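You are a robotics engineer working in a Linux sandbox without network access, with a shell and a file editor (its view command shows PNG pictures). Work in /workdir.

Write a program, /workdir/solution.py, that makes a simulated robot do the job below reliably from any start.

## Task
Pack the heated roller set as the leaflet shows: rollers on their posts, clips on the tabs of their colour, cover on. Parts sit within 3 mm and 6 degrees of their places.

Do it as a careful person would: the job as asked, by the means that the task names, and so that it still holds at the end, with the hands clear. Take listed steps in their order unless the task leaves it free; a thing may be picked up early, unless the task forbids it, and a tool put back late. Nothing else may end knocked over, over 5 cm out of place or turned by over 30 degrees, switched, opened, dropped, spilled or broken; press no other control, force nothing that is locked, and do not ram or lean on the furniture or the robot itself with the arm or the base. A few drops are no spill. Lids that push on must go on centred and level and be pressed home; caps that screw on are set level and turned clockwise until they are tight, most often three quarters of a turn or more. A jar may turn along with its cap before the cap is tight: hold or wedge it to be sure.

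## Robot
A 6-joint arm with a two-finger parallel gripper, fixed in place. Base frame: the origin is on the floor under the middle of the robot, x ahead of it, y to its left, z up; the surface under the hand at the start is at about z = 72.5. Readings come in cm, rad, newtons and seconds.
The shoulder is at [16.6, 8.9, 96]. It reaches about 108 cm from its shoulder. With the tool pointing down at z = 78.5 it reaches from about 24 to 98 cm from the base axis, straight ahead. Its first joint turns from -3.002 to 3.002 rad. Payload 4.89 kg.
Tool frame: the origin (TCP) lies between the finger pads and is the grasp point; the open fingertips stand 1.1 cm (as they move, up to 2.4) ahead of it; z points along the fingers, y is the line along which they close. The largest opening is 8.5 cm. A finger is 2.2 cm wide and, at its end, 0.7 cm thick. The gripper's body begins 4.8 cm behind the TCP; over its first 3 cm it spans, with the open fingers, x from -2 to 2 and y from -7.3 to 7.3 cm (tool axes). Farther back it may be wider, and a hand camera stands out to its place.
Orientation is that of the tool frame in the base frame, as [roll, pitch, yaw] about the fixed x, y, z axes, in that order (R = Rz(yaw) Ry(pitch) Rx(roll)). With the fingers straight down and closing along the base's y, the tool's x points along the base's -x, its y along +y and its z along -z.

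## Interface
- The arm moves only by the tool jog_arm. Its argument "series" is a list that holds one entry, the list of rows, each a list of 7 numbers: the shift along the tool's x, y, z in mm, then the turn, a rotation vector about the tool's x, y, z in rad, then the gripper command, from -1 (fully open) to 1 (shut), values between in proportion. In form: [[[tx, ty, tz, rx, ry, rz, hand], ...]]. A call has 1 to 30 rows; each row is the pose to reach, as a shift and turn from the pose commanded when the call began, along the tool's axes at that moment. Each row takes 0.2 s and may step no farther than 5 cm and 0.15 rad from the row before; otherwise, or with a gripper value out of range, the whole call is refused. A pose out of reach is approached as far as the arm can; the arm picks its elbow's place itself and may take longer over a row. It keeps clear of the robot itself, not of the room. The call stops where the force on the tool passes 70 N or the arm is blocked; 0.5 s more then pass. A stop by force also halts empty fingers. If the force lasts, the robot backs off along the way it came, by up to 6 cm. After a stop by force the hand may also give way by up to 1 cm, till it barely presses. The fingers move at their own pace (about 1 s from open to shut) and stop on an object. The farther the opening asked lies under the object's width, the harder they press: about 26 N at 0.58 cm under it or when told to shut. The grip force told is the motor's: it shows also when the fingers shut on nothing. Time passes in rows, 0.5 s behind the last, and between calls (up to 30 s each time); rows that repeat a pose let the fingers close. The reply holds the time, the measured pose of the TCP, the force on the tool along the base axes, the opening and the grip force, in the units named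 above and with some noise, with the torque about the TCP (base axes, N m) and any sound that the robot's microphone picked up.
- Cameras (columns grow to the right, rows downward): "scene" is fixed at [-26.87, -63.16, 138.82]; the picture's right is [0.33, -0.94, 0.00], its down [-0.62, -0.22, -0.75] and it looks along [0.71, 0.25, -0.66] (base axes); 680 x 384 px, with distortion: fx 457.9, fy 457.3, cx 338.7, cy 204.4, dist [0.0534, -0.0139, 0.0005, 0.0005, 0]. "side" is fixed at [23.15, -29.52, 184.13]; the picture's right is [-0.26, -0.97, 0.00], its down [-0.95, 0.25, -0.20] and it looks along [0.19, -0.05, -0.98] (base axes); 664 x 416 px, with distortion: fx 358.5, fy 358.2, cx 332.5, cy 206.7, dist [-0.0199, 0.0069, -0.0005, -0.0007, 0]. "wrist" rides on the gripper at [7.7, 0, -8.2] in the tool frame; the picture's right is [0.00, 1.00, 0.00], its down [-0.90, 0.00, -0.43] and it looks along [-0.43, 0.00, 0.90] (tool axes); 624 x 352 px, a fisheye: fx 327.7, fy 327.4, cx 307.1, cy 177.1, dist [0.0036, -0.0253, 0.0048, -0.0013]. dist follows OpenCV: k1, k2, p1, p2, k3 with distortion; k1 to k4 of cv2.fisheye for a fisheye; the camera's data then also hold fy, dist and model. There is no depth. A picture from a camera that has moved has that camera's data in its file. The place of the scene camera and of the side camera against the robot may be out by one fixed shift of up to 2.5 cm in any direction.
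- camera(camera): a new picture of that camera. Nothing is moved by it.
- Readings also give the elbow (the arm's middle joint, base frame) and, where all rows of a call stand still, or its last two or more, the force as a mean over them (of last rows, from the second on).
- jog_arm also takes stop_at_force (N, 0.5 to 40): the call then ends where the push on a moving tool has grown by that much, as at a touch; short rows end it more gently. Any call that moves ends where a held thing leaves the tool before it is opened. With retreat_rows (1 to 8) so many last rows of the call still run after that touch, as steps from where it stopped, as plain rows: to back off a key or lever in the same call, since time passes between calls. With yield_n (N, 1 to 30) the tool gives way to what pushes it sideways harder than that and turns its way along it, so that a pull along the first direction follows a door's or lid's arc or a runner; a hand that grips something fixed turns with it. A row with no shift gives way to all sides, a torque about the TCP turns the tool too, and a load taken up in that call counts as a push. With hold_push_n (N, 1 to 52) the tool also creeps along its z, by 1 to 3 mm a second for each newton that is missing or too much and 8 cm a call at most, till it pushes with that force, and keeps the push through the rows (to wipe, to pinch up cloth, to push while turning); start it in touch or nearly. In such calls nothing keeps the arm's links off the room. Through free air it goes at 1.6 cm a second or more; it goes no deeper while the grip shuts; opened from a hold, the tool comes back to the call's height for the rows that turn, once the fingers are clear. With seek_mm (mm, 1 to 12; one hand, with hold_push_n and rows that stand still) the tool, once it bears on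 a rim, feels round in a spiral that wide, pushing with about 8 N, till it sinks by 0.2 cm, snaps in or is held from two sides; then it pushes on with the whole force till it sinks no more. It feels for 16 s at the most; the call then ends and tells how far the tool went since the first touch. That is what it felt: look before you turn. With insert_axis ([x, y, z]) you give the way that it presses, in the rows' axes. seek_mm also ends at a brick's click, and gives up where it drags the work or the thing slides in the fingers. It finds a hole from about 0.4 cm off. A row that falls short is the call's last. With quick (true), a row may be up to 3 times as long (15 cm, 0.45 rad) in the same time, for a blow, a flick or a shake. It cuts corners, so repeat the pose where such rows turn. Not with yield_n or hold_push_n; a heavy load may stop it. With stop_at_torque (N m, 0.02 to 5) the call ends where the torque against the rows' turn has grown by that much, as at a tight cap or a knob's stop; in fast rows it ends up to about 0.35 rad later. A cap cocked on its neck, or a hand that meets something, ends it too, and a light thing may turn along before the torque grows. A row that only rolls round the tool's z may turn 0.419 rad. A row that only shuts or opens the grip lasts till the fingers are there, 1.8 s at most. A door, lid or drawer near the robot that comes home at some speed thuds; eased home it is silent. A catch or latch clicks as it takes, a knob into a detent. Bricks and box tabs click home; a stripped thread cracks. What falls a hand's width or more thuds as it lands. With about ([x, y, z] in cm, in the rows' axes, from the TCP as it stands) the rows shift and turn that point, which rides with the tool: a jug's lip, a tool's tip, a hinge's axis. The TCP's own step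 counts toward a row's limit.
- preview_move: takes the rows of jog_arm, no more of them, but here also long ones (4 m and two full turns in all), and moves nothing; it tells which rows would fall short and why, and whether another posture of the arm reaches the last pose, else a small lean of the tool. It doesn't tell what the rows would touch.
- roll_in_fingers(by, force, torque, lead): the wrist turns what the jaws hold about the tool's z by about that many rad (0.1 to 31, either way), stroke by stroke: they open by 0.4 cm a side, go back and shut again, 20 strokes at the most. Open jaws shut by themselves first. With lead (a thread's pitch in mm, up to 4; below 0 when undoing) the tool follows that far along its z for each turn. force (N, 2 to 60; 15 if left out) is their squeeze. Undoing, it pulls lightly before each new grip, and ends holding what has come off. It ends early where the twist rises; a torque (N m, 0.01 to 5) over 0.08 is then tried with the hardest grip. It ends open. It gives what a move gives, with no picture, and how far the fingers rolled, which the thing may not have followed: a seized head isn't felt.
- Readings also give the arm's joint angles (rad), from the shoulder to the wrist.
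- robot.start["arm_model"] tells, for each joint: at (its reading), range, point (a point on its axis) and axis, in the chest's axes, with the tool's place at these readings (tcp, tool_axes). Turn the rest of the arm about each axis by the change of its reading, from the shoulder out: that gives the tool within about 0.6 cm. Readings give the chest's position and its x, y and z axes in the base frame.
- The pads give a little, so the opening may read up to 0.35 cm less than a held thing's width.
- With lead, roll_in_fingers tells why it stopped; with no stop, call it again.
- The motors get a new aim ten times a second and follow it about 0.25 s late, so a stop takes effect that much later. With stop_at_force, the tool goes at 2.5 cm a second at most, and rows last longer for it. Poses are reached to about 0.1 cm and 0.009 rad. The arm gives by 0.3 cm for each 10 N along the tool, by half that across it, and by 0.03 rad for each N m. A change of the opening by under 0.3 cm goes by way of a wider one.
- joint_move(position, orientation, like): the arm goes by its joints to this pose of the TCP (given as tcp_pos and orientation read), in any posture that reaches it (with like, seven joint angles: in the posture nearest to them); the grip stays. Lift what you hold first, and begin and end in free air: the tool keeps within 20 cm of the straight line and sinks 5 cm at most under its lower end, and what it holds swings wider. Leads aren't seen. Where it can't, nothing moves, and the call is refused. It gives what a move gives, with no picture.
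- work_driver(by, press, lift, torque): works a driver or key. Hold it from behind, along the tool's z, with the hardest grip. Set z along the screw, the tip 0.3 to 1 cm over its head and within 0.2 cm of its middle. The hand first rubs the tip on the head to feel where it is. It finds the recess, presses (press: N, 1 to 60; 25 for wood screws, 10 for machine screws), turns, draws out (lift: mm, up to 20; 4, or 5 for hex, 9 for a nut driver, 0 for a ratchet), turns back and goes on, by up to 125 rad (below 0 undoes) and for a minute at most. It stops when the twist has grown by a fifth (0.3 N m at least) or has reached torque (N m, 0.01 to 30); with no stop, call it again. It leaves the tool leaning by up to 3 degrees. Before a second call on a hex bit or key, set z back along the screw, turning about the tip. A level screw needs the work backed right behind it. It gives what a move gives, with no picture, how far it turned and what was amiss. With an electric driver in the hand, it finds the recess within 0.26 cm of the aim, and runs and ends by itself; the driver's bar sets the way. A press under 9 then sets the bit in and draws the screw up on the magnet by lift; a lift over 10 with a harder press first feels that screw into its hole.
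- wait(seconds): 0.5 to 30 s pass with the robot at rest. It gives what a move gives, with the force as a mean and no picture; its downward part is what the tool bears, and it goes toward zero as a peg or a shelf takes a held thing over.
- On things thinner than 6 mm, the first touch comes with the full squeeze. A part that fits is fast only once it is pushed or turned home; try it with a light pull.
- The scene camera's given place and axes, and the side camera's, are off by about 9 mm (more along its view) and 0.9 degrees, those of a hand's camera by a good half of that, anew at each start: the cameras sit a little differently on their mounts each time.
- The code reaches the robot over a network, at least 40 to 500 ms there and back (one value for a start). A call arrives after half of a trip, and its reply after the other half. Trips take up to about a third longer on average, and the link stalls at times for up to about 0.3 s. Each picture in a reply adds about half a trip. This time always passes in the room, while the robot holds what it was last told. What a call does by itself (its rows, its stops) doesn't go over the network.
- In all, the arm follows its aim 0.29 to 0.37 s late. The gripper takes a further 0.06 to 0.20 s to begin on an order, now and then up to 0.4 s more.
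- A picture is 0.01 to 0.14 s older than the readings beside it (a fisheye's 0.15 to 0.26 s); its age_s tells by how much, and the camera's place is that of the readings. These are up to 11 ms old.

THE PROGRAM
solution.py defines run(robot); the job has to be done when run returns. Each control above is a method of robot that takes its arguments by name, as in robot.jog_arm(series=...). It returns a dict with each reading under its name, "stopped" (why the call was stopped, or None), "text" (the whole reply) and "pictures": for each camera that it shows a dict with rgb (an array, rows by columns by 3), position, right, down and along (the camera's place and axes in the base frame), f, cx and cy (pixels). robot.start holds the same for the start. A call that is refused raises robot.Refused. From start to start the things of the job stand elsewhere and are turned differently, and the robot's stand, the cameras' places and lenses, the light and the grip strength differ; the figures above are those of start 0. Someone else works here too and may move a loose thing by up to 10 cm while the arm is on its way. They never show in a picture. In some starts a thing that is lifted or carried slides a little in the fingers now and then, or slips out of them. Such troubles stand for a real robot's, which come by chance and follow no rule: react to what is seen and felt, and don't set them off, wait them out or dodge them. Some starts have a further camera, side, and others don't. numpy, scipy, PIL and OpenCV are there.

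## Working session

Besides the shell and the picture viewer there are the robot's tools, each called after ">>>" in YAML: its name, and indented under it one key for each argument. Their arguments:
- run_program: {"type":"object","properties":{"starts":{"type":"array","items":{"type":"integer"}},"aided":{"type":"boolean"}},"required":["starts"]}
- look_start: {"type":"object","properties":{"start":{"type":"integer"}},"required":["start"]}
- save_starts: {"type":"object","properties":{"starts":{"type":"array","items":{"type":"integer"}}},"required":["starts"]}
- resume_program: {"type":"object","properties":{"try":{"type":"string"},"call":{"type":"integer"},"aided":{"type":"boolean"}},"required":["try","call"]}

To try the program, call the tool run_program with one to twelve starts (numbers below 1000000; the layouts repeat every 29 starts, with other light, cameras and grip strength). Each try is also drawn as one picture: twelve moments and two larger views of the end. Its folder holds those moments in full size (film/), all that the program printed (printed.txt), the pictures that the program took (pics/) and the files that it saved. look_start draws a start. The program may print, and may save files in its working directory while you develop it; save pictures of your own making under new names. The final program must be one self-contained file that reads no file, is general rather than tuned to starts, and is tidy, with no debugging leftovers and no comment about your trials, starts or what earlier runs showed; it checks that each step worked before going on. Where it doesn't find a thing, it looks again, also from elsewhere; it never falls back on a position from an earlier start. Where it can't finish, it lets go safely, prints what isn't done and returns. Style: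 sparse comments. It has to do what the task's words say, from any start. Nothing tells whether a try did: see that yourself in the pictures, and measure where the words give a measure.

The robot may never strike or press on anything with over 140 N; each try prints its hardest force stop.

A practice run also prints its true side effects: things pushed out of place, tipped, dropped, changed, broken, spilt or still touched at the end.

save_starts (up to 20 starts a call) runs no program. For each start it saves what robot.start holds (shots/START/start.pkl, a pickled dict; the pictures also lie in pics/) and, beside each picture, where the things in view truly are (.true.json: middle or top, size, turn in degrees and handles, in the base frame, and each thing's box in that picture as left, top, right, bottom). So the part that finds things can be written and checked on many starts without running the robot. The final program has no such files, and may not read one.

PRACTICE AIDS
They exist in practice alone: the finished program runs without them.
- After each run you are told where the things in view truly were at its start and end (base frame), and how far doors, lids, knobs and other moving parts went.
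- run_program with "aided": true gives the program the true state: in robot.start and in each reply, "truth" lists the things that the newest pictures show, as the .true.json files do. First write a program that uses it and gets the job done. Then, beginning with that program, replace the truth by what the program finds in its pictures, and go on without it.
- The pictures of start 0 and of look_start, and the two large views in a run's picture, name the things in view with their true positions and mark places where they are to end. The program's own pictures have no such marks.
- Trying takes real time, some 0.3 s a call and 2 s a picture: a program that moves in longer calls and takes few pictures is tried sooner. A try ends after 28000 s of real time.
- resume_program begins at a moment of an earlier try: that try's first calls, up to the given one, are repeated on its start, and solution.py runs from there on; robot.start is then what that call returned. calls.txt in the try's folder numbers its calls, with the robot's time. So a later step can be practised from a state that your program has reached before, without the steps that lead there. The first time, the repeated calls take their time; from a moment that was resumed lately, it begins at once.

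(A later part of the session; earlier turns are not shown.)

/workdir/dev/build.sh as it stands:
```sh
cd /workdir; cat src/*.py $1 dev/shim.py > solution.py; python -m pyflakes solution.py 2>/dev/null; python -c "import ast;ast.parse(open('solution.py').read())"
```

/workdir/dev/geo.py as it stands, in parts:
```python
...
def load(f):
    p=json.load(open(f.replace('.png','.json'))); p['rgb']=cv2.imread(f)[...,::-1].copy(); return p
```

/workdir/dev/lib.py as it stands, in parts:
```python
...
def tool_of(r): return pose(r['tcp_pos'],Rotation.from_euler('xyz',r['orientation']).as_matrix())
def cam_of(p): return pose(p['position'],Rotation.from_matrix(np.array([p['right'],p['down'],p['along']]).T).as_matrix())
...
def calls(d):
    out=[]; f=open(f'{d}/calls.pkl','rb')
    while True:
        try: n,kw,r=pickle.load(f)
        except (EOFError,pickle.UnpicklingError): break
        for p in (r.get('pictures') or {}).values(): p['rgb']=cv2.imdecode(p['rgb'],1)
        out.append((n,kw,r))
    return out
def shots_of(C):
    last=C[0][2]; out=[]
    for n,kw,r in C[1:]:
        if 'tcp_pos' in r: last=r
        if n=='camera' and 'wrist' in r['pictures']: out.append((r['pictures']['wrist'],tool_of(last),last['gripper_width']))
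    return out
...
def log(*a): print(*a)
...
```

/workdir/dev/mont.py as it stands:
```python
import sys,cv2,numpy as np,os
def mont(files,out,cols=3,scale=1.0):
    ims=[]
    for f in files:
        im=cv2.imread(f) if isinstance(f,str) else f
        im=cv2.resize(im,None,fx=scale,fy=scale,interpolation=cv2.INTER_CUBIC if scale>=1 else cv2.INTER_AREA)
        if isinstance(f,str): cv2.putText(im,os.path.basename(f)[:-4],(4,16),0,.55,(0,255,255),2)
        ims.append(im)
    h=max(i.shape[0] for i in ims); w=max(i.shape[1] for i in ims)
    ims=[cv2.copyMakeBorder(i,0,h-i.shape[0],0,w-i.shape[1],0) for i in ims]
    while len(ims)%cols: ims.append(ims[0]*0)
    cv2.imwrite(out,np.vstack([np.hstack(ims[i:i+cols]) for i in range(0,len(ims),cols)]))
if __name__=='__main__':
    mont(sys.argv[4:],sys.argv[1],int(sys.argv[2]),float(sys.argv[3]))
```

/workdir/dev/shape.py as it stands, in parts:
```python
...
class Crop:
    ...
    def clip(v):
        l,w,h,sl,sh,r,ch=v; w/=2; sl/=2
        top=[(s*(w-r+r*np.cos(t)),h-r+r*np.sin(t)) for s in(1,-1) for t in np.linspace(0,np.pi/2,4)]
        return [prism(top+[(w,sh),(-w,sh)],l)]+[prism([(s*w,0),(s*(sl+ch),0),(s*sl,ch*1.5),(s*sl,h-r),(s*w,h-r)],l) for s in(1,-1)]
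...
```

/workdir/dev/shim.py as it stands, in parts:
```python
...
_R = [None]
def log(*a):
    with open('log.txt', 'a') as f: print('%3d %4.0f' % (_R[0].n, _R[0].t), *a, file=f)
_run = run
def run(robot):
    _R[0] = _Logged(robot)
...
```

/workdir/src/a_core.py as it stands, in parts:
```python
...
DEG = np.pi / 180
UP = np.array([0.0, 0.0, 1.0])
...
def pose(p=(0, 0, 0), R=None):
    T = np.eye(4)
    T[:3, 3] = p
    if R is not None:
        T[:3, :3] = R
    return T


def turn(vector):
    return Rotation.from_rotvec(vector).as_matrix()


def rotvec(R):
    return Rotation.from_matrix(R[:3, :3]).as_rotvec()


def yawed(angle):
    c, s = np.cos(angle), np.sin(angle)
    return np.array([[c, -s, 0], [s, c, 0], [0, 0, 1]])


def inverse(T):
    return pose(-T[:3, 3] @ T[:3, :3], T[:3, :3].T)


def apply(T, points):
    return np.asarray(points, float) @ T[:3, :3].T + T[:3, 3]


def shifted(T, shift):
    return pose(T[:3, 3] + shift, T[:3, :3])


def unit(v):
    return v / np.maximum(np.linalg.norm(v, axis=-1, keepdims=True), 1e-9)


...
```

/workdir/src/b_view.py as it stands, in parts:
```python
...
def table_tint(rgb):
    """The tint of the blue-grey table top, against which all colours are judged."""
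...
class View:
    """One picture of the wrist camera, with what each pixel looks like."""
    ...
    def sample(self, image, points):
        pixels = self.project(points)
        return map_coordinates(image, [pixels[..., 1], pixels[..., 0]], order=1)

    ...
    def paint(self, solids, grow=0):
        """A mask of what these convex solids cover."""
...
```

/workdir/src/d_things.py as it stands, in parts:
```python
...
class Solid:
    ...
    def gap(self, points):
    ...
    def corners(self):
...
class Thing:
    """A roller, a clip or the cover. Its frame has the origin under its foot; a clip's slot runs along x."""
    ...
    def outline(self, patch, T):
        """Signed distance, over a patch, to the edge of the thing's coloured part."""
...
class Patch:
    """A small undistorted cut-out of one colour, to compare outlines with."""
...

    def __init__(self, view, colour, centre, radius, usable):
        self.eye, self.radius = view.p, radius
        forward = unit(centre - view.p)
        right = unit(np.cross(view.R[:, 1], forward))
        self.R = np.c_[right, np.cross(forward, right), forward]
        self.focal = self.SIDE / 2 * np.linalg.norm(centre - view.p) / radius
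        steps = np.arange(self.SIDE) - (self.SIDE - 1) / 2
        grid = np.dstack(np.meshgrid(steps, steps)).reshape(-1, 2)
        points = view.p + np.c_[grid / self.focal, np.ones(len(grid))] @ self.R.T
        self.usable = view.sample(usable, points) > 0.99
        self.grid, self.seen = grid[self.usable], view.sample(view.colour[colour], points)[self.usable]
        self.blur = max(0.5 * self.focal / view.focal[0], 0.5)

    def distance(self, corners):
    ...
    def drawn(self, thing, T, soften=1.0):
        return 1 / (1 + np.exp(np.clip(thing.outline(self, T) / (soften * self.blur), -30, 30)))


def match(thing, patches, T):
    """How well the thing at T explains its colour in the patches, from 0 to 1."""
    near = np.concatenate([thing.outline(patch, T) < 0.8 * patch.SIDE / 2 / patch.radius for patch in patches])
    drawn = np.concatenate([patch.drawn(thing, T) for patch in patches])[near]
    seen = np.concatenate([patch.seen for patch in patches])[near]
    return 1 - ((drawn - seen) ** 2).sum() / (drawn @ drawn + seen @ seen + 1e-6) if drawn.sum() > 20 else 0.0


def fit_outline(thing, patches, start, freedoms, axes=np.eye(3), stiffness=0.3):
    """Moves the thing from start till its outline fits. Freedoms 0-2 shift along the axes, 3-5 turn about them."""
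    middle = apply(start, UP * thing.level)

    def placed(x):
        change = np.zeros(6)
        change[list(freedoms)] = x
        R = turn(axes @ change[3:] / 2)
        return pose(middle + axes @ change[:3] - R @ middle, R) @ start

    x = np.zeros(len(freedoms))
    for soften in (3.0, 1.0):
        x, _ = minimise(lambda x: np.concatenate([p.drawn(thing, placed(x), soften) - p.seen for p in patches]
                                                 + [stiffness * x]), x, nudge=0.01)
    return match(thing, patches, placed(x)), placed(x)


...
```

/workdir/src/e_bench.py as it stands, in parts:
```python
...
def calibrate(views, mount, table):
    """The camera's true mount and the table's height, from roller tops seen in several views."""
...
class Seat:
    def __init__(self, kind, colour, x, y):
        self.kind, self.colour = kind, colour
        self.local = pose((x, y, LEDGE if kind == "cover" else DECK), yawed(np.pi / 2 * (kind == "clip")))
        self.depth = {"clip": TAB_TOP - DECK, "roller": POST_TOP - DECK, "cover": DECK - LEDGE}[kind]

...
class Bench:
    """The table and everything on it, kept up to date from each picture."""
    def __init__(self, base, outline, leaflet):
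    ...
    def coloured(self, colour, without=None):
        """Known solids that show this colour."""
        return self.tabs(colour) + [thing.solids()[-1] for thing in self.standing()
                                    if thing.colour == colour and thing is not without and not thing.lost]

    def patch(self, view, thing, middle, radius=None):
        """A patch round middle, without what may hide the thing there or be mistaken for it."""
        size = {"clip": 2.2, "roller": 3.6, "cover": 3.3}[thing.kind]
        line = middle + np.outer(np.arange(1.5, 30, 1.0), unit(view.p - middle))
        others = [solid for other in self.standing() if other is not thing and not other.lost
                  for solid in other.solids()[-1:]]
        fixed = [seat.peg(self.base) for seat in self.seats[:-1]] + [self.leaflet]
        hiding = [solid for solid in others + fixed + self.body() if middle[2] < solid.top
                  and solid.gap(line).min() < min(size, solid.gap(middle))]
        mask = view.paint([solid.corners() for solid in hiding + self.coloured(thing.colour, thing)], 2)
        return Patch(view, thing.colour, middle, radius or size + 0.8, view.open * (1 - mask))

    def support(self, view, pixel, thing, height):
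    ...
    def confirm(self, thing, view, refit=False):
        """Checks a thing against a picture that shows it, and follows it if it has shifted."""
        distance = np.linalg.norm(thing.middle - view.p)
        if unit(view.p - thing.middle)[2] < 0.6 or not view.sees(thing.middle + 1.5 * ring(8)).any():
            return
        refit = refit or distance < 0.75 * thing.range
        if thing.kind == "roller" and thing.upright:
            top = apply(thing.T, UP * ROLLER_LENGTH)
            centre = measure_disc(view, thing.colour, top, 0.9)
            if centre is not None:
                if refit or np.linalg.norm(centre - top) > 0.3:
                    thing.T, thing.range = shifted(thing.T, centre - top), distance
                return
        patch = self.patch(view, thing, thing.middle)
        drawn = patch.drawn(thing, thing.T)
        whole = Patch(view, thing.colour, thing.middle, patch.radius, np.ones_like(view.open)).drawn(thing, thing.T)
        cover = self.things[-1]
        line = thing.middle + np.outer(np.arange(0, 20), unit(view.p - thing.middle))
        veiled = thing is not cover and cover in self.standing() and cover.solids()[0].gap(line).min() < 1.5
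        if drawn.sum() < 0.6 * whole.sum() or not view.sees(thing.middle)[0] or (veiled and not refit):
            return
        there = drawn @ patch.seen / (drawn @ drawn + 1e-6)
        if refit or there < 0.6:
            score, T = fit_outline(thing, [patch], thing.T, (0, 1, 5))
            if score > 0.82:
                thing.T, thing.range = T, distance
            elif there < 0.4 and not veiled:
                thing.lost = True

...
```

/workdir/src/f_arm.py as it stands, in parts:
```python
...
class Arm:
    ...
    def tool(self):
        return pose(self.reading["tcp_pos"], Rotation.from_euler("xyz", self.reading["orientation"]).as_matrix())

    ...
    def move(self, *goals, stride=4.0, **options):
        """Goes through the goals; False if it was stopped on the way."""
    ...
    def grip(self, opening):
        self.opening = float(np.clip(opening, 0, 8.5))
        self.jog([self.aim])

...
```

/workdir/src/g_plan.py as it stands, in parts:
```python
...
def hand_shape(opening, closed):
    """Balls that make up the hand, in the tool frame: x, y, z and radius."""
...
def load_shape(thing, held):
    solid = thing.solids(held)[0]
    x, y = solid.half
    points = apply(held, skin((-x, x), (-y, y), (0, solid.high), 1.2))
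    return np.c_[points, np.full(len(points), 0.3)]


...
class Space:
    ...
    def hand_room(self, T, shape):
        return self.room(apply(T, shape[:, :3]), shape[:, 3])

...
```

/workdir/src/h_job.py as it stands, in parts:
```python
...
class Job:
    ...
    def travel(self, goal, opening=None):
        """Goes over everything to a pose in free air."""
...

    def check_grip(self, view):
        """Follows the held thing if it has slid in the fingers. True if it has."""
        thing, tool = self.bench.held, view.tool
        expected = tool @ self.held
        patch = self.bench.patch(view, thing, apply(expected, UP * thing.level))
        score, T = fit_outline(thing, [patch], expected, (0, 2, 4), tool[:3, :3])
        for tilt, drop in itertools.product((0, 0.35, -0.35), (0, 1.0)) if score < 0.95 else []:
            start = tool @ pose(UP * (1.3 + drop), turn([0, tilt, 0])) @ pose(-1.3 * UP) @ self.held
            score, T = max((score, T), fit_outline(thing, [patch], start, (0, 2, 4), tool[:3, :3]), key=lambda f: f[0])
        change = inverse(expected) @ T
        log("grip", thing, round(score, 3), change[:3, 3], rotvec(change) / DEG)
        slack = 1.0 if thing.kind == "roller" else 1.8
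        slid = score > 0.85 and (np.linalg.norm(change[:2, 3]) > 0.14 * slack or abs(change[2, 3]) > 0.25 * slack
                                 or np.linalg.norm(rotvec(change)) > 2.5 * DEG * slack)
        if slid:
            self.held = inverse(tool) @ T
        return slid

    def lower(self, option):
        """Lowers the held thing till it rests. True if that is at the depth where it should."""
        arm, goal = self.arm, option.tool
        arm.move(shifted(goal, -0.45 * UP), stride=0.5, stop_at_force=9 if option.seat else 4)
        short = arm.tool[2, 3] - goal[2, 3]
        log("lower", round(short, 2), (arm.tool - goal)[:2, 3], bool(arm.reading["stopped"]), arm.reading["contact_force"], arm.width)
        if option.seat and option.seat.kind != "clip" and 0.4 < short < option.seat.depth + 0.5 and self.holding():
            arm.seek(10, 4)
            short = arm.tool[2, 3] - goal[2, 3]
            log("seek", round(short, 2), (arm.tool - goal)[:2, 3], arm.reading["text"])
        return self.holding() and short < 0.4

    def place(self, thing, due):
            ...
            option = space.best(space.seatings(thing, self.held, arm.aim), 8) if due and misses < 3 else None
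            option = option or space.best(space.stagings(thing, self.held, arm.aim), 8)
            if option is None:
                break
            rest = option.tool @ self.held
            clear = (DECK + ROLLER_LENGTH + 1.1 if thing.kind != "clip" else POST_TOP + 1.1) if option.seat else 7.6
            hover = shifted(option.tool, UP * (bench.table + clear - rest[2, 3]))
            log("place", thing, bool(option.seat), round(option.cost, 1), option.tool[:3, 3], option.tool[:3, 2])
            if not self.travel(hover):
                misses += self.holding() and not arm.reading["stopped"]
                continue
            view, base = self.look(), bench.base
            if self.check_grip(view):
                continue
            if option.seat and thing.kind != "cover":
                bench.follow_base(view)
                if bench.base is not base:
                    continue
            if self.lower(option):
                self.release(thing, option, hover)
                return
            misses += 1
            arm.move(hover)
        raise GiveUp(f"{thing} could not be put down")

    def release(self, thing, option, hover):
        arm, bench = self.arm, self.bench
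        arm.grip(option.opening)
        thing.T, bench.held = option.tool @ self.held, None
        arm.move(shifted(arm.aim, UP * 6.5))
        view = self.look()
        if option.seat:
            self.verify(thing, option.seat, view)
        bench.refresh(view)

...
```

View /workdir/runs/008_start0/film.png

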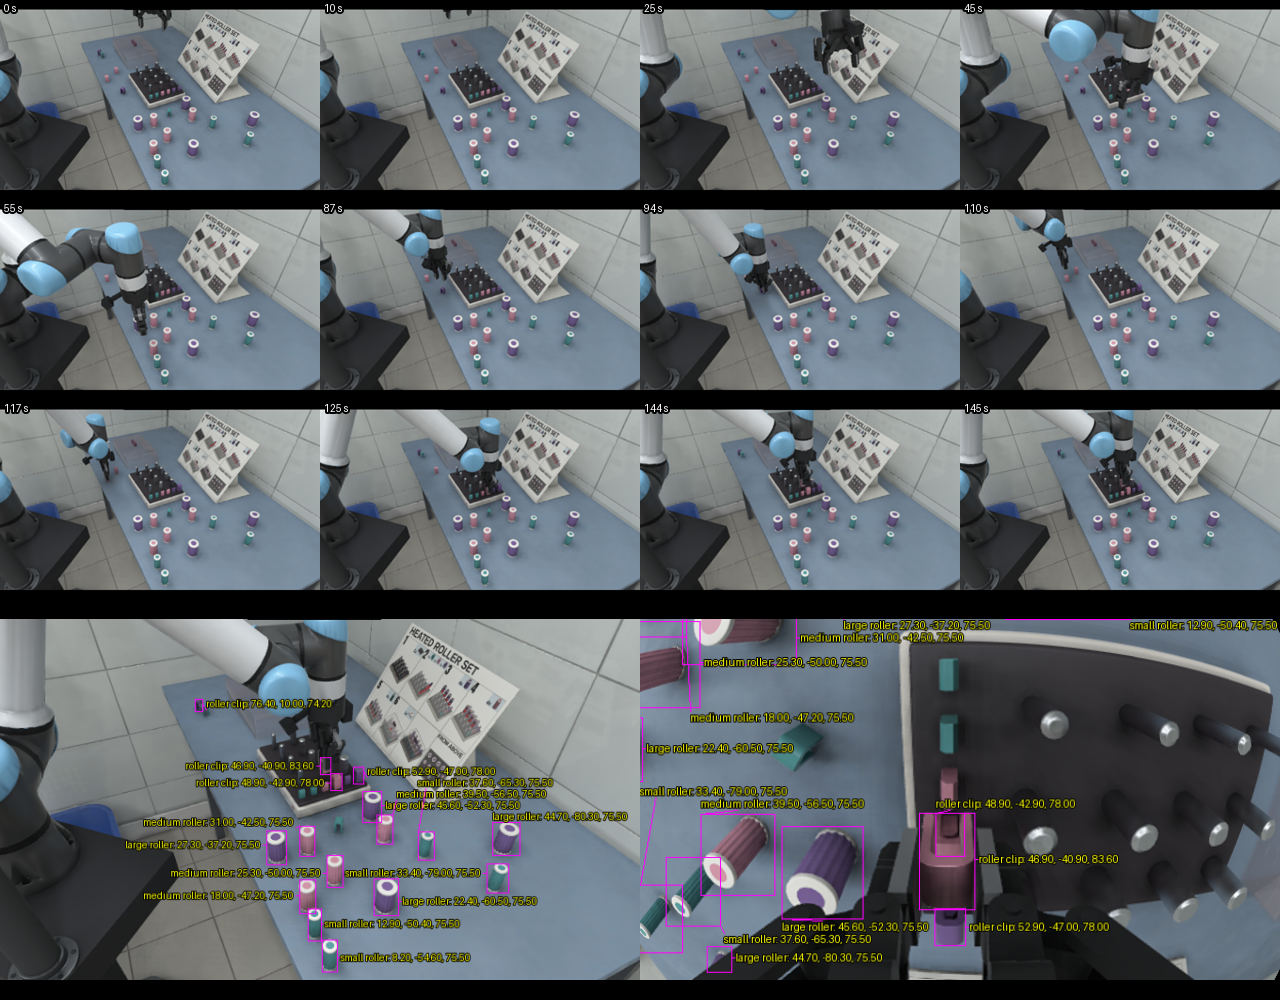

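```bash
cd /workdir/dev; cat > v1.py <<'E'
from lib import *
C=calls(sys.argv[1]); ims=[]
for i in map(int,sys.argv[2:]):
    im=C[i][2]['pictures']['wrist']['rgb'][120:352,207:407,::-1]
    ims.append(cv2.resize(im,None,fx=2.5,fy=2.5,interpolation=cv2.INTER_CUBIC))
cv2.imwrite('../view/a.png',np.hstack(ims))
E
python v1.py ../runs/008_start0 26 36 46
```

```text
(no output)
```

View /workdir/view/a.png

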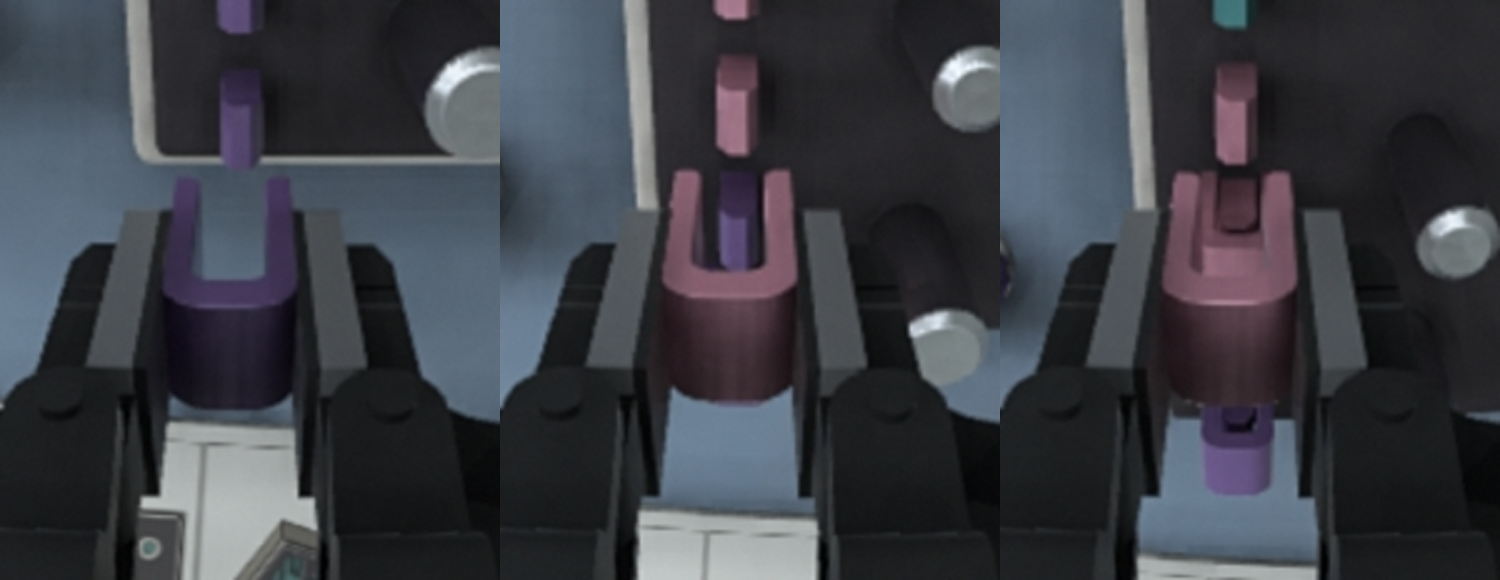

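```bash
cd /workdir; python - <<'E'
def sub(f,a,b):
    s=open(f).read(); assert s.count(a)==1,(f,a,s.count(a)); open(f,'w').write(s.replace(a,b))
sub('src/d_things.py','def __init__(self, view, colour, centre, radius, usable):','def __init__(self, view, colour, centre, radius, hiding=(), alike=()):')
sub('src/d_things.py','''        self.usable = view.sample(usable, points) > 0.99
        self.grid, self.seen = grid[self.usable], view.sample(view.colour[colour], points)[self.usable]
''','''        usable = view.sample(view.open * (1 - view.paint(hiding, 2)), points) > 0.99
        self.grid, self.seen = grid[usable], view.sample(view.colour[colour], points[usable])
        self.doubtful = view.sample(view.paint(alike, 2), points[usable]) > 0.01
''')
sub('src/d_things.py','''        return 1 / (1 + np.exp(np.clip(thing.outline(self, T) / (soften * self.blur), -30, 30)))
''','''        return 1 / (1 + np.exp(np.clip(thing.outline(self, T) / (soften * self.blur), -30, 30)))

    def misses(self, drawn):
        """Colour that is not drawn counts only where nothing else can be its source."""
        return np.where(self.doubtful, np.maximum(drawn - self.seen, 0), drawn - self.seen)
''')
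sub('src/d_things.py','''    drawn = np.concatenate([patch.drawn(thing, T) for patch in patches])[near]
    seen = np.concatenate([patch.seen for patch in patches])[near]
    return 1 - ((drawn - seen) ** 2).sum() / (drawn @ drawn + seen @ seen + 1e-6) if drawn.sum() > 20 else 0.0
''','''    drawn = [patch.drawn(thing, T) for patch in patches]
    misses = np.concatenate([patch.misses(d) for patch, d in zip(patches, drawn)])[near]
    drawn = np.concatenate(drawn)[near]
    seen = drawn - misses
    return 1 - misses @ misses / (drawn @ drawn + seen @ seen + 1e-6) if drawn.sum() > 20 else 0.0
''')
sub('src/d_things.py','[p.drawn(thing, placed(x), soften) - p.seen for p in patches]','[p.misses(p.drawn(thing, placed(x), soften)) for p in patches]')
sub('src/d_things.py','+ [stiffness * x]), x, nudge=0.01)','+ [np.multiply(stiffness, x)]), x, nudge=0.01)')
sub('src/e_bench.py','''        mask = view.paint([solid.corners() for solid in hiding + self.coloured(thing.colour, thing)], 2)
        return Patch(view, thing.colour, middle, radius or size + 0.8, view.open * (1 - mask))
''','''        return Patch(view, thing.colour, middle, radius or size + 0.8, [solid.corners() for solid in hiding],
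                     [solid.corners() for solid in self.coloured(thing.colour, thing)])
''')
sub('src/e_bench.py','''Patch(view, thing.colour, thing.middle, patch.radius, np.ones_like(view.open)).drawn(thing, thing.T)''','''Patch(view, thing.colour, thing.middle, patch.radius).drawn(thing, thing.T)''')
E
cat dev/t5.py
```

```text
from lib import *
L4=pickle.load(open('../runs/004_start0/log.pkl','rb')); L=pickle.load(open('../runs/005_start0/log.pkl','rb'))
S=start(0); M=inverse(tool_of(S))@cam_of(S['pictures']['wrist']); tint=table_tint(L4[0]['pic']['rgb'])
V=[View(l['pic'],pose(l['p'],l['R']),l['w'],M,tint) for l in L4[:33]]
M2,z,ok=calibrate(V,M,72.5); print(ok,z,M2[:3,3],(inverse(M)@M2)[:3,3],rotvec(inverse(M)@M2)/DEG)
for v in V: v.remount(M2)
b=pose((55.5,-34.3,z),yawed(-135*DEG))
b,sh=fit_base(b,V[:14]); print(b[:3,3],bearing(b[:,0])/DEG,sh)
W=[View(l['pic'],pose(l['p'],l['R']),l['w'],M2,tint) for l in L]
for v in V[:18]+[w for w,l in zip(W,L) if l['tag'] in('hover','after')]:
    b1,sh=fit_base(b,[v]); D=inverse(b)@b1; print(D[:2,3].round(3),'%.2f %.2f'%(bearing(D[:,0])/DEG,sh),end=' | ')
print()
B=Bench(b,np.array([[0,0],[100,0],[100,100],[0,100]],'f4'),pose((200,0,0)))
ims=[]
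for i,kind,c,zz in ((1,'clip','purple',3.5),(2,'clip','purple',3.5),(3,'clip','purple',3.5),(7,'roller','purple',5.3),(8,'roller','purple',5.3),(11,'roller','purple',5.3),(12,'roller','purple',5.3),(15,'roller','pink',5.3),(16,'roller','pink',5.3),(19,'roller','teal',5.3),(20,'roller','teal',5.3),(23,'roller','teal',5.3),(24,'roller','teal',5.3),(27,'cover','pink',10.4),(28,'cover','pink',10.4),(29,'cover','pink',10.4)):
    v=W[i]; th=Thing(kind,c); H=pose((0,0,zz),np.diag([-1.,1,-1])); T=v.tool@H
    p=B.patch(v,th,apply(T,UP*th.level),{'clip':2.6,'roller':3.6,'cover':3.6}[kind]); t=time.time()
    sc,T2=fit_outline(th,[p],T,(0,2,4),v.tool[:3,:3]); D=inverse(H)@inverse(v.tool)@T2
    print(i,kind,c,'%.3f %.3f'%(match(th,[p],T),sc),D[:3,3],'%.1f'%(rotvec(D)[1]/DEG),'%.2f'%(time.time()-t))
    im=np.full((56*56,3),(80,0,0),'u1'); im[p.usable]=(p.seen[:,None]*255); d=np.full(56*56,9.); d[p.usable]=th.outline(p,T2)
    im=cv2.resize(im.reshape(56,56,3),None,fx=4,fy=4,interpolation=cv2.INTER_LINEAR); d=cv2.resize(d.reshape(56,56),None,fx=4,fy=4); im[abs(d)<.15]=(0,0,255); ims.append(im)
mont(ims,'/workdir/view/a.png',8,1)
```

```bash
cd /workdir; python - <<'E'
def sub(f,a,b):
    s=open(f).read(); assert s.count(a)==1,(f,a,s.count(a)); open(f,'w').write(s.replace(a,b))
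sub('src/d_things.py','''        grid = np.dstack(np.meshgrid(steps, steps)).reshape(-1, 2)
        points = view.p + np.c_[grid / self.focal, np.ones(len(grid))] @ self.R.T
        usable = view.sample(view.open * (1 - view.paint(hiding, 2)), points) > 0.99
        self.grid, self.seen = grid[usable], view.sample(view.colour[colour], points[usable])
        self.doubtful = view.sample(view.paint(alike, 2), points[usable]) > 0.01
''','''        self.grid = np.dstack(np.meshgrid(steps, steps)).reshape(-1, 2)
        points = view.p + np.c_[self.grid / self.focal, np.ones(len(self.grid))] @ self.R.T
        self.seen = view.sample(view.colour[colour], points)
        self.usable = view.sample(view.open * (1 - view.paint(hiding, 2)), points) > 0.99
        self.doubtful = view.sample(view.paint(alike, 2), points) > 0.01
''')
sub('src/d_things.py','''        return np.where(self.doubtful,''','''        return self.usable * np.where(self.doubtful,''')
sub('src/d_things.py','''    near = np.concatenate([thing.outline(patch, T) < 0.8 * patch.SIDE / 2 / patch.radius for patch in patches])
''','''    near = np.concatenate([patch.usable & (thing.outline(patch, T) < 0.4 * patch.SIDE / patch.radius) for patch in patches])
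''')
sub('src/e_bench.py','''        drawn = patch.drawn(thing, thing.T)
        whole = Patch(view, thing.colour, thing.middle, patch.radius).drawn(thing, thing.T)
''','''        whole = patch.drawn(thing, thing.T)
        drawn = whole * patch.usable
''')
E
cat > dev/t11.py <<'E'
from lib import *
# in-hand fits for the clips of run 007/008 (held 3.5 above the foot)
for d,M0 in (('../runs/008_start0',(6.89,.29,-7.92)),):
    C=calls(d); S=C[0][2]; M=inverse(tool_of(S))@cam_of(S['pictures']['wrist'])
    sh=shots_of(C); tint=table_tint(sh[0][0]['rgb']); V=[View(p,T,w,M,tint) for p,T,w in sh[:9]]
    M2,z,ok=calibrate(V,M,72.5); print(M2[:3,3],z)
    B=Bench(pose((55.47,-34.28,72.49),yawed(-135*DEG)),np.array([[0,0],[100,0],[100,100],[0,100]],'f4'),pose((200,0,0)))
    for i,c in ((26,'purple'),(36,'pink'),(46,'pink')):
        if i==46: t=B.things[2]; t.T=B.base@B.seats[2].local; t.lost=False
        r=C[i-1][2]; v=View(C[i][2]['pictures']['wrist'],tool_of(r),r['gripper_width'],M2,tint)
        th=Thing('clip',c); H=pose((0,0,3.5),np.diag([-1.,1,-1])); T=v.tool@H; p=B.patch(v,th,apply(T,UP*th.level))
        for st in (.3,(3,1,1),(6,2,2)):
            sc,T2=fit_outline(th,[p],T,(0,2,4),v.tool[:3,:3],st); D=inverse(T)@T2
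            print(i,st,'%.3f %.3f'%(match(th,[p],T),sc),D[:3,3],'%.1f'%(rotvec(D)[1]/DEG))
E
cd dev; python t11.py
```

```text
[ 6.89  0.29 -7.92] 72.48533571439657
26 0.3 0.980 0.982 [ 0.13 -0.   -0.22] 1.4
26 (3, 1, 1) 0.980 0.982 [ 0.09  0.   -0.17] 1.3
26 (6, 2, 2) 0.980 0.981 [ 0.04  0.   -0.1 ] 1.0
36 0.3 0.941 0.963 [-0.18  0.   -0.07] 2.2
36 (3, 1, 1) 0.941 0.962 [-0.16 -0.   -0.09] 2.1
36 (6, 2, 2) 0.941 0.962 [-0.13 -0.   -0.13] 2.0
46 0.3 0.979 0.988 [-0.6  -0.    0.92] -7.5
46 (3, 1, 1) 0.979 0.985 [-0.24  0.    0.07] 2.4
46 (6, 2, 2) 0.979 0.984 [-0.18  0.   -0.06] 4.0
```

```bash
cd /workdir/runs/008_start0; ls -l --time-style=full-iso . pics/*.png film | awk '{print $7,$9}' | cut -c1-8,19-; cat calls.txt | head -50 | cut -c1-100
```

```text
00:00:00 pics/000_scene.png
00:00:00 pics/000_side.png
00:00:00 pics/000_wrist.png
00:00:00 pics/003_wrist.png
00:00:00 pics/006_wrist.png
00:00:00 pics/008_wrist.png
00:00:00 pics/011_wrist.png
00:00:00 pics/013_wrist.png
00:00:00 pics/016_wrist.png
00:00:00 pics/020_wrist.png
00:00:00 pics/023_wrist.png
00:00:00 pics/026_wrist.png
00:00:00 pics/029_wrist.png
00:00:00 pics/034_wrist.png
00:00:00 pics/039_wrist.png
00:00:00 pics/042_wrist.png
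00:00:00 pics/047_wrist.png
00:00:00 pics/052_wrist.png
00:00:00 pics/055_wrist.png
00:00:00 pics/060_wrist.png
 
 
 
20:58:55 calls.pkl
00:00:00 calls.txt
20:59:31 film
00:00:00 film.png
20:58:55 log.txt
20:58:55 pics
20:58:55 printed.txt
20:54:55 solution.py
 
 
 
00:00:00 00_0s.png
00:00:00 01_10s.png
00:00:00 02_25s.png
00:00:00 03_45s.png
00:00:00 04_55s.png
00:00:00 05_87s.png
00:00:00 06_94s.png
00:00:00 07_110s.png
00:00:00 08_117s.png
00:00:00 09_125s.png
00:00:00 10_144s.png
00:00:00 11_145s.png
1 1.3 s jog_arm
2 4.2 s jog_arm
3 4.6 s camera
4 10.2 s jog_arm
5 10.5 s camera
6 13.3 s jog_arm
7 13.6 s camera
8 17.7 s jog_arm
9 18.1 s camera
10 22.2 s jog_arm
11 22.5 s camera
12 25.3 s jog_arm
13 25.6 s camera
14 45.3 s jog_arm
15 49.2 s jog_arm
16 49.5 s camera
17 55.1 s jog_arm
18 55.4 s camera
19 61.0 s jog_arm
20 61.4 s camera
21 86.9 s jog_arm
22 87.3 s camera
23 91.9 s jog_arm
24 93.5 s jog_arm
25 97.4 s jog_arm
26 97.7 s camera
27 101.6 s jog_arm
28 103.2 s jog_arm
29 104.7 s jog_arm
30 105.0 s camera
31 109.7 s jog_arm
32 110.0 s camera
33 114.7 s jog_arm
34 116.5 s jog_arm
35 120.7 s jog_arm
36 121.0 s camera
37 125.1 s jog_arm
38 126.4 s jog_arm
39 128.0 s jog_arm
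40 128.4 s camera
41 133.0 s jog_arm
42 133.3 s camera
43 138.0 s jog_arm
44 139.6 s jog_arm
45 143.9 s jog_arm
46 144.2 s camera
```

```bash
cd /workdir; python - <<'E'
def sub(f,a,b):
    s=open(f).read(); assert s.count(a)==1,(f,a,s.count(a)); open(f,'w').write(s.replace(a,b))
s=open('src/h_job.py').read()
a=s.index('    def check_grip'); b=s.index('    def lower')
s=s[:a]+'''    def clear_backdrop(self, hover):
        """A pose at or beside hover from which nothing of its colour shows behind the held thing."""
        thing, space = self.bench.held, self.space()
        shape = np.vstack([hand_shape(round(self.arm.width, 1), None), load_shape(thing, self.held)])

        def clearance(T):
            middle = apply(T @ self.held, UP * thing.level)
            line = middle + np.outer(np.arange(25), unit(middle - apply(T, self.mount[:3, 3])))
            gaps = [solid.gap(line).min() for solid in self.bench.coloured(thing.colour, thing)]
            return min(2.5 * thing.radius, *gaps) - 9 * (space.hand_room(T, shape) < 0.8)

        return max((hover @ pose((0, y, 0)) for y in (0, 3, -3)), key=clearance)

    def check_grip(self, view):
        """Follows the held thing if it has slid in the fingers. True if it has."""
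        thing, tool = self.bench.held, view.tool
        expected = tool @ self.held
        patch = self.bench.patch(view, thing, apply(expected, UP * thing.level))
        keep("grip", self)

        def fit(tilt, drop):
            start = tool @ pose(UP * (1.3 + drop), turn([0, tilt, 0])) @ pose(-1.3 * UP) @ self.held
            return fit_outline(thing, [patch], start, (0, 2, 4), tool[:3, :3], (3, 1, 1))

        score, T = fit(0, 0)
        if score < 0.95:
            score, T = max(itertools.starmap(fit, itertools.product((0, 0.35, -0.35), (0, 1.0))), key=lambda f: f[0])
        change = inverse(expected) @ T
        before = match(thing, [patch], expected)
        log("grip", thing, round(before, 3), round(score, 3), change[:3, 3], rotvec(change) / DEG)
        slid = score > 0.85 and 1 - score < 0.5 * (1 - before) and (
            np.linalg.norm(change[:2, 3]) > 0.14 or abs(change[2, 3]) > 0.3 or np.linalg.norm(rotvec(change)) > 3 * DEG)
        if slid:
            log("SLID")
            self.held = inverse(tool) @ T
        return slid

'''+s[b:]
open('src/h_job.py','w').write(s)
sub('src/h_job.py','''            if not self.travel(hover):
                misses +=''','''            if not self.travel(self.clear_backdrop(hover)):
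                misses +=''')
sub('src/h_job.py','''            if self.lower(option):''','''            if self.lower(option, hover):''')
sub('src/h_job.py','def lower(self, option):','def lower(self, option, hover):')
sub('src/h_job.py','arm.move(shifted(goal, -0.45 * UP), stride=0.5,','arm.move(hover, shifted(goal, -0.45 * UP), stride=0.5,')
sub('src/h_job.py','''        arm.grip(option.opening)
        thing.T, bench.held = option.tool @ self.held, None
        arm.move(shifted(arm.aim, UP * 6.5))
''','''        arm.grip(option.opening)
        thing.T, bench.held = option.tool @ self.held, None
        arm.move(shifted(arm.aim, UP * 6.5))
        keep("released", self)
''')
sub('dev/shim.py',"print('%3d %4.0f' % (_R[0].n, _R[0].t), *a, file=f)","print('%3d %4.0f %4.0f' % (_R[0].n, _R[0].t, _tm.time() - _T0), *a, file=f)")
sub('dev/shim.py',"_run = run\n","""_T0 = _tm.time()
def _plain(o, memo):
    if isinstance(o, (list, tuple)): return [_plain(x, memo) for x in o]
    if isinstance(o, (Bench, Thing, Seat, Solid)):
        if id(o) not in memo:
            memo[id(o)] = d = {'__class': type(o).__name__}
            d.update({k: _plain(v, memo) for k, v in o.__dict__.items()})
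        return memo[id(o)]
    return o
def keep(tag, job):
    with open('kept.pkl', 'ab') as f: _pk.dump((tag, _R[0].n, dict(bench=_plain(job.bench, {}), held=job.held, mount=job.mount, tint=job.tint, aim=job.arm.aim)), f)
_run = run
""")
E
cat >> dev/lib.py <<'E'
def keep(*a): pass
def _rich(o,memo):
    if isinstance(o,list): return [_rich(x,memo) for x in o]
    if isinstance(o,dict) and '__class' in o:
        if id(o) not in memo:
            memo[id(o)]=n=object.__new__(globals()[o['__class']])
            n.__dict__.update({k:_rich(v,memo) for k,v in o.items() if k!='__class'})
        return memo[id(o)]
    return o
def kept(d,tag=None):
    f=open(f'{d}/kept.pkl','rb'); out=[]
    while True:
        try: t,n,s=pickle.load(f)
        except EOFError: return out
        if tag in (None,t): s['bench']=_rich(s['bench'],{}); out.append((t,n,s))
def view_at(C,i,s):
    while C[i][0]!='camera': i+=1
    r=next(c[2] for c in C[i::-1] if 'tcp_pos' in c[2])
    return View(C[i][2]['pictures']['wrist'],tool_of(r),r['gripper_width'],s['mount'],s['tint'])
E
sh dev/build.sh; cd dev; python t4.py 0 2>&1 | tail -5
```

```text
    ~~~~~~~~~~~~^^^^^^^^^^^^^
  File "/workdir/src/e_bench.py", line 189, in confirm
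    distance = np.linalg.norm(thing.middle - view.p)
                                             ^^^^^^
AttributeError: 'bool' object has no attribute 'p'
```

>>> run_program:
  starts: [0]

```text
start 0: the program ran to its end; ended at 605 s after 232 calls; force stops 0; side effects: none; picture: runs/009_start0/film.png
truly, at the start (base frame, cm): large roller middle [22.4, -60.5, 75.5], turned -60.0 degrees; large roller middle [45.6, -52.3, 75.5], turned 178.0 degrees; large roller middle [44.7, -80.3, 75.5], turned -26.0 degrees; large roller middle [27.3, -37.2, 75.5], turned 54.0 degrees; medium roller middle [18.0, -47.2, 75.5], turned -87.0 degrees; medium roller middle [39.5, -56.5, 75.5], turned -168.0 degrees; medium roller middle [31.0, -42.5, 75.5], turned -32.0 degrees; medium roller middle [25.3, -50.0, 75.5], turned 78.0 degrees; small roller middle [37.6, -65.3, 75.5], turned -168.0 degrees; small roller middle [33.4, -79.0, 75.5], turned 20.0 degrees; small roller middle [8.2, -54.6, 75.5], turned -2.0 degrees; small roller middle [12.9, -50.4, 75.5], turned -150.0 degrees; roller clip middle [46.4, -20.7, 74.2], turned 81.0 degrees; roller clip middle [76.4, 10.0, 74.2], turned 106.0 degrees; roller clip middle [53.2, -8.2, 74.2], turned -139.0 degrees; roller clip middle [61.8, -9.1, 74.2], turned 42.0 degrees
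truly, at the end (base frame, cm): large roller middle [58.7, -39.0, 79.3], turned -25.0 degrees; large roller middle [66.6, -31.0, 79.3], turned -168.0 degrees; large roller middle [54.8, -43.0, 79.3], turned 67.0 degrees; large roller middle [62.7, -34.9, 79.3], turned 105.0 degrees; medium roller middle [62.7, -27.0, 79.3], turned -29.0 degrees; medium roller middle [58.7, -30.9, 79.3], turned -133.0 degrees; medium roller middle [50.7, -38.9, 79.3], turned -15.0 degrees; medium roller middle [54.6, -34.9, 79.3], turned 83.0 degrees; small roller middle [58.8, -23.1, 79.3], turned -125.0 degrees; small roller middle [54.9, -27.1, 79.3], turned 65.0 degrees; small roller middle [46.9, -35.0, 79.3], turned 20.0 degrees; small roller middle [50.9, -31.1, 79.3], turned -95.0 degrees; roller clip middle [53.0, -47.0, 78.0], turned 45.0 degrees; roller clip middle [50.8, -44.9, 78.0], turned 45.0 degrees; roller clip middle [48.9, -42.9, 78.0], turned -134.0 degrees; roller clip middle [46.8, -40.9, 78.0], turned 45.0 degrees
```

```bash
cd /workdir/runs/009_start0; cat printed.txt; grep -v -E "examine|grasp|place|base" log.txt | sed 's/np.float64//; s/array//' | cut -c1-110
```

```text
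 13   26   48 settle True [ 6.91  0.41 -8.14] [ 55.51 -34.24  72.6 ] -134.98 0.76
 20   63  104 settle True [ 6.88  0.26 -8.  ] [ 55.51 -34.27  72.53] -134.99 0.76
 24   96  142 closed 1.82 [ 0.02  0.06 -0.02]
 26  100  151 grip a purple clip 0.978 0.981 [-0.11  0.   -0.2 ] [-0.   -1.22  0.  ]
 27  104  157 lower 0.01 [ 0.01 -0.02] True [-0.6, 0.7, 1.1] 1.82
 30  107  163 verify a purple clip (([ 0.01, -0.03]), (-1.0))
 34  119  177 closed 1.8 [0.03 0.04 0.03]
 36  124  189 grip a pink clip 0.962 0.967 [ 0.08 -0.    0.03] [ 0.   -2.56  0.  ]
 37  128  196 lower -0.03 [ 0.05 -0.01] True [0.0, -0.3, 0.9] 1.8
 40  131  202 verify a pink clip (([0.22, 0.01]), (-0.7))
 44  143  218 closed 1.8 [ 0.04  0.06 -0.02]
 46  147  229 grip a pink clip 0.983 0.983 [-0.01 -0.   -0.06] [-0.    1.32 -0.  ]
 47  153  239 lower 0.01 [0.02 0.02] True [-0.2, 0.1, 1.1] 1.8
 50  156  246 verify a pink clip (([-0.16, -0.04]), (-4.7))
 54  167  262 closed 1.82 [-0.    0.01  0.02]
 56  171  272 grip a teal clip 0.953 0.96 [ 0.12  0.   -0.37] [-0.   3.5  0. ]
 57  176  280 lower 0.02 [0.02 0.01] True [-0.5, 0.6, 0.6] 1.82
 60  179  286 verify a teal clip (([-0.05,  0.  ]), (-0.5))
 64  191  302 closed 1.82 [ 0.03 -0.03  0.07]
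 66  196  317 grip a teal clip 0.973 0.976 [ 0.08  0.   -0.23] [-0.    1.88 -0.  ]
 67  202  328 lower 0.02 [ 0.04 -0.06] True [-1.3, 0.1, 1.0] 1.8
 70  206  336 verify a teal clip (([ 0.01, -0.02]), (-0.8))
 74  218  351 closed 0.03 [-0.08 -0.01 -0.  ]
 75  220  353 missed [-0.08 -0.01 -0.  ]
 77  222  357 search ['a purple clip'] [76.46 10.02 72.53]
 83  238  381 closed 1.8 [-0.03 -0.02  0.  ]
 85  242  391 grip a purple clip 0.989 0.991 [ 0.06 -0.   -0.16] [ 0.   -0.22 -0.  ]
 86  247  400 lower 0.04 [-0.02  0.  ] True [0.9, -0.4, 0.6] 1.8
 93  260  420 closed 1.81 [0.07 0.03 0.04]
 95  265  434 grip a purple clip 0.982 0.984 [-0.07  0.   -0.2 ] [ 0.  -1.6 -0. ]
 96  271  444 lower 0.01 [-0.02  0.04] True [0.2, -0.7, 1.6] 1.81
 99  274  450 verify a purple clip (([-0.19, -0.06]), (-0.2))
103  286  465 closed 3.52 [-0.11  0.05 -0.06]
105  291  477 grip a purple roller 0.984 0.987 [-0.02  0.04 -0.06] [ 0.48  0.17 -0.  ]
106  296  486 lower 0.06 [ 0.06 -0.04] True [0.9, -0.2, 1.0] 3.52
109  299  493 verify a purple roller (([-0.  ,  0.03]), (0.0))
113  311  509 closed 3.53 [-0.02 -0.08 -0.  ]
115  316  521 grip a purple roller 0.983 0.986 [-0.03  0.01  0.04] [0.15 0.42 0.  ]
116  321  533 lower -0.03 [ 0.03 -0.05] True [0.8, -0.8, 0.3] 3.53
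119  325  539 verify a purple roller (([0.01, 0.03]), (0.0))
123  336  554 closed 3.57 [0.05 0.07 0.07]
125  341  565 grip a purple roller 0.913 0.983 [-0.03  0.02 -0.39] [0.32 0.39 0.  ]
125  341  565 SLID
127  344  572 grip a purple roller 0.983 0.983 [ 0. -0. -0.] [-0.03 -0.04  0.  ]
128  349  582 lower 0.04 [0.02 0.06] True [0.4, 0.2, 0.5] 3.57
131  352  589 verify a purple roller (([-0.05, -0.01]), (0.0))
135  363  602 closed 3.55 [-0.04 -0.03 -0.07]
137  367  612 grip a purple roller 0.986 0.987 [-0.03 -0.   -0.06] [-0.09  0.49  0.  ]
138  372  623 lower 0.02 [-0.04  0.  ] True [0.8, 0.0, 0.6] 3.55
141  375  629 verify a purple roller (([ 0.02, -0.05]), (0.0))
145  387  644 closed 2.8 [ 0.   -0.05  0.02]
147  391  653 grip a pink roller 0.983 0.984 [-0.09  0.01  0.01] [0.1  0.71 0.  ]
148  396  663 lower 0.03 [ 0.02 -0.05] True [-0.2, -0.8, 1.1] 2.8
151  399  670 verify a pink roller (([ 0.01, -0.  ]), (0.0))
155  411  685 closed 2.9 [ 0.07  0.02 -0.02]
157  415  696 grip a pink roller 0.979 0.981 [-0.1   0.02  0.05] [ 0.11  0.61 -0.  ]
158  420  709 lower 0.03 [ 0.02 -0.08] True [0.5, 0.0, 0.4] 2.9
161  424  716 verify a pink roller (([0.04, 0.05]), (0.0))
165  435  730 closed 2.89 [-0.02  0.    0.02]
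167  439  741 grip a pink roller 0.981 0.983 [-0.06  0.07  0.04] [0.53 0.44 0.  ]
168  444  752 lower 0.02 [ 0.06 -0.03] True [0.3, -0.8, 0.0] 2.89
171  447  759 verify a pink roller (([0.01, 0.05]), (0.0))
175  459  773 closed 2.83 [-0.05  0.01  0.09]
177  465  786 grip a pink roller 0.983 0.986 [0.04 0.05 0.  ] [ 0.73 -0.55  0.  ]
178  471  798 lower 0.01 [ 0.04 -0.04] True [0.2, -0.3, 0.3] 2.83
181  474  804 verify a pink roller (([-0.03,  0.07]), (0.0))
185  487  820 closed 2.31 [-0.01  0.04  0.01]
187  492  831 grip a teal roller 0.974 0.978 [-0.06 -0.04 -0.29] [ 0.79 -1.06 -0.  ]
188  498  844 lower -0.01 [-0.01 -0.04] True [-0.2, -0.9, 0.0] 2.31
191  501  850 verify a teal roller (([0., 0.]), (0.0))
195  513  863 closed 2.24 [ 0.06 -0.02  0.02]
197  518  875 grip a teal roller 0.982 0.983 [-0.02 -0.05 -0.13] [ 0.57 -0.21  0.  ]
198  523  887 lower 0.01 [ 0.02 -0.06] True [0.3, 0.6, 0.3] 2.24
201  526  894 verify a teal roller (([-0.01,  0.04]), (0.0))
205  538  909 closed 2.21 [ 0.    0.01 -0.01]
207  544  924 grip a teal roller 0.984 0.985 [ 0.   -0.03 -0.09] [ 0.51  0.   -0.  ]
208  549  935 lower 0.01 [ 0.05 -0.03] True [0.2, 0.0, 0.6] 2.21
211  552  943 verify a teal roller (([-0.02,  0.02]), (0.0))
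215  564  956 closed 2.28 [ 0.05 -0.04  0.02]
217  569  969 grip a teal roller 0.981 0.985 [ 0.05 -0.03 -0.09] [0.25 0.41 0.  ]
218  574  979 lower -0.02 [-0.   -0.01] True [-0.4, -0.7, -0.6] 2.28
221  577  987 verify a teal roller (([0.01, 0.  ]), (0.0))
225  587  998 closed 1.64 [-0.03  0.08  0.01]
227  592 1008 grip the cover 0.994 0.994 [-0.22  0.    0.05] [-0.    1.24  0.  ]
228  598 1020 lower 0.01 [-0.03  0.05] True [-0.6, -0.1, -2.3] 1.64
231  601 1028 verify the cover (([ 0.13, -0.07]), (0.2))
```

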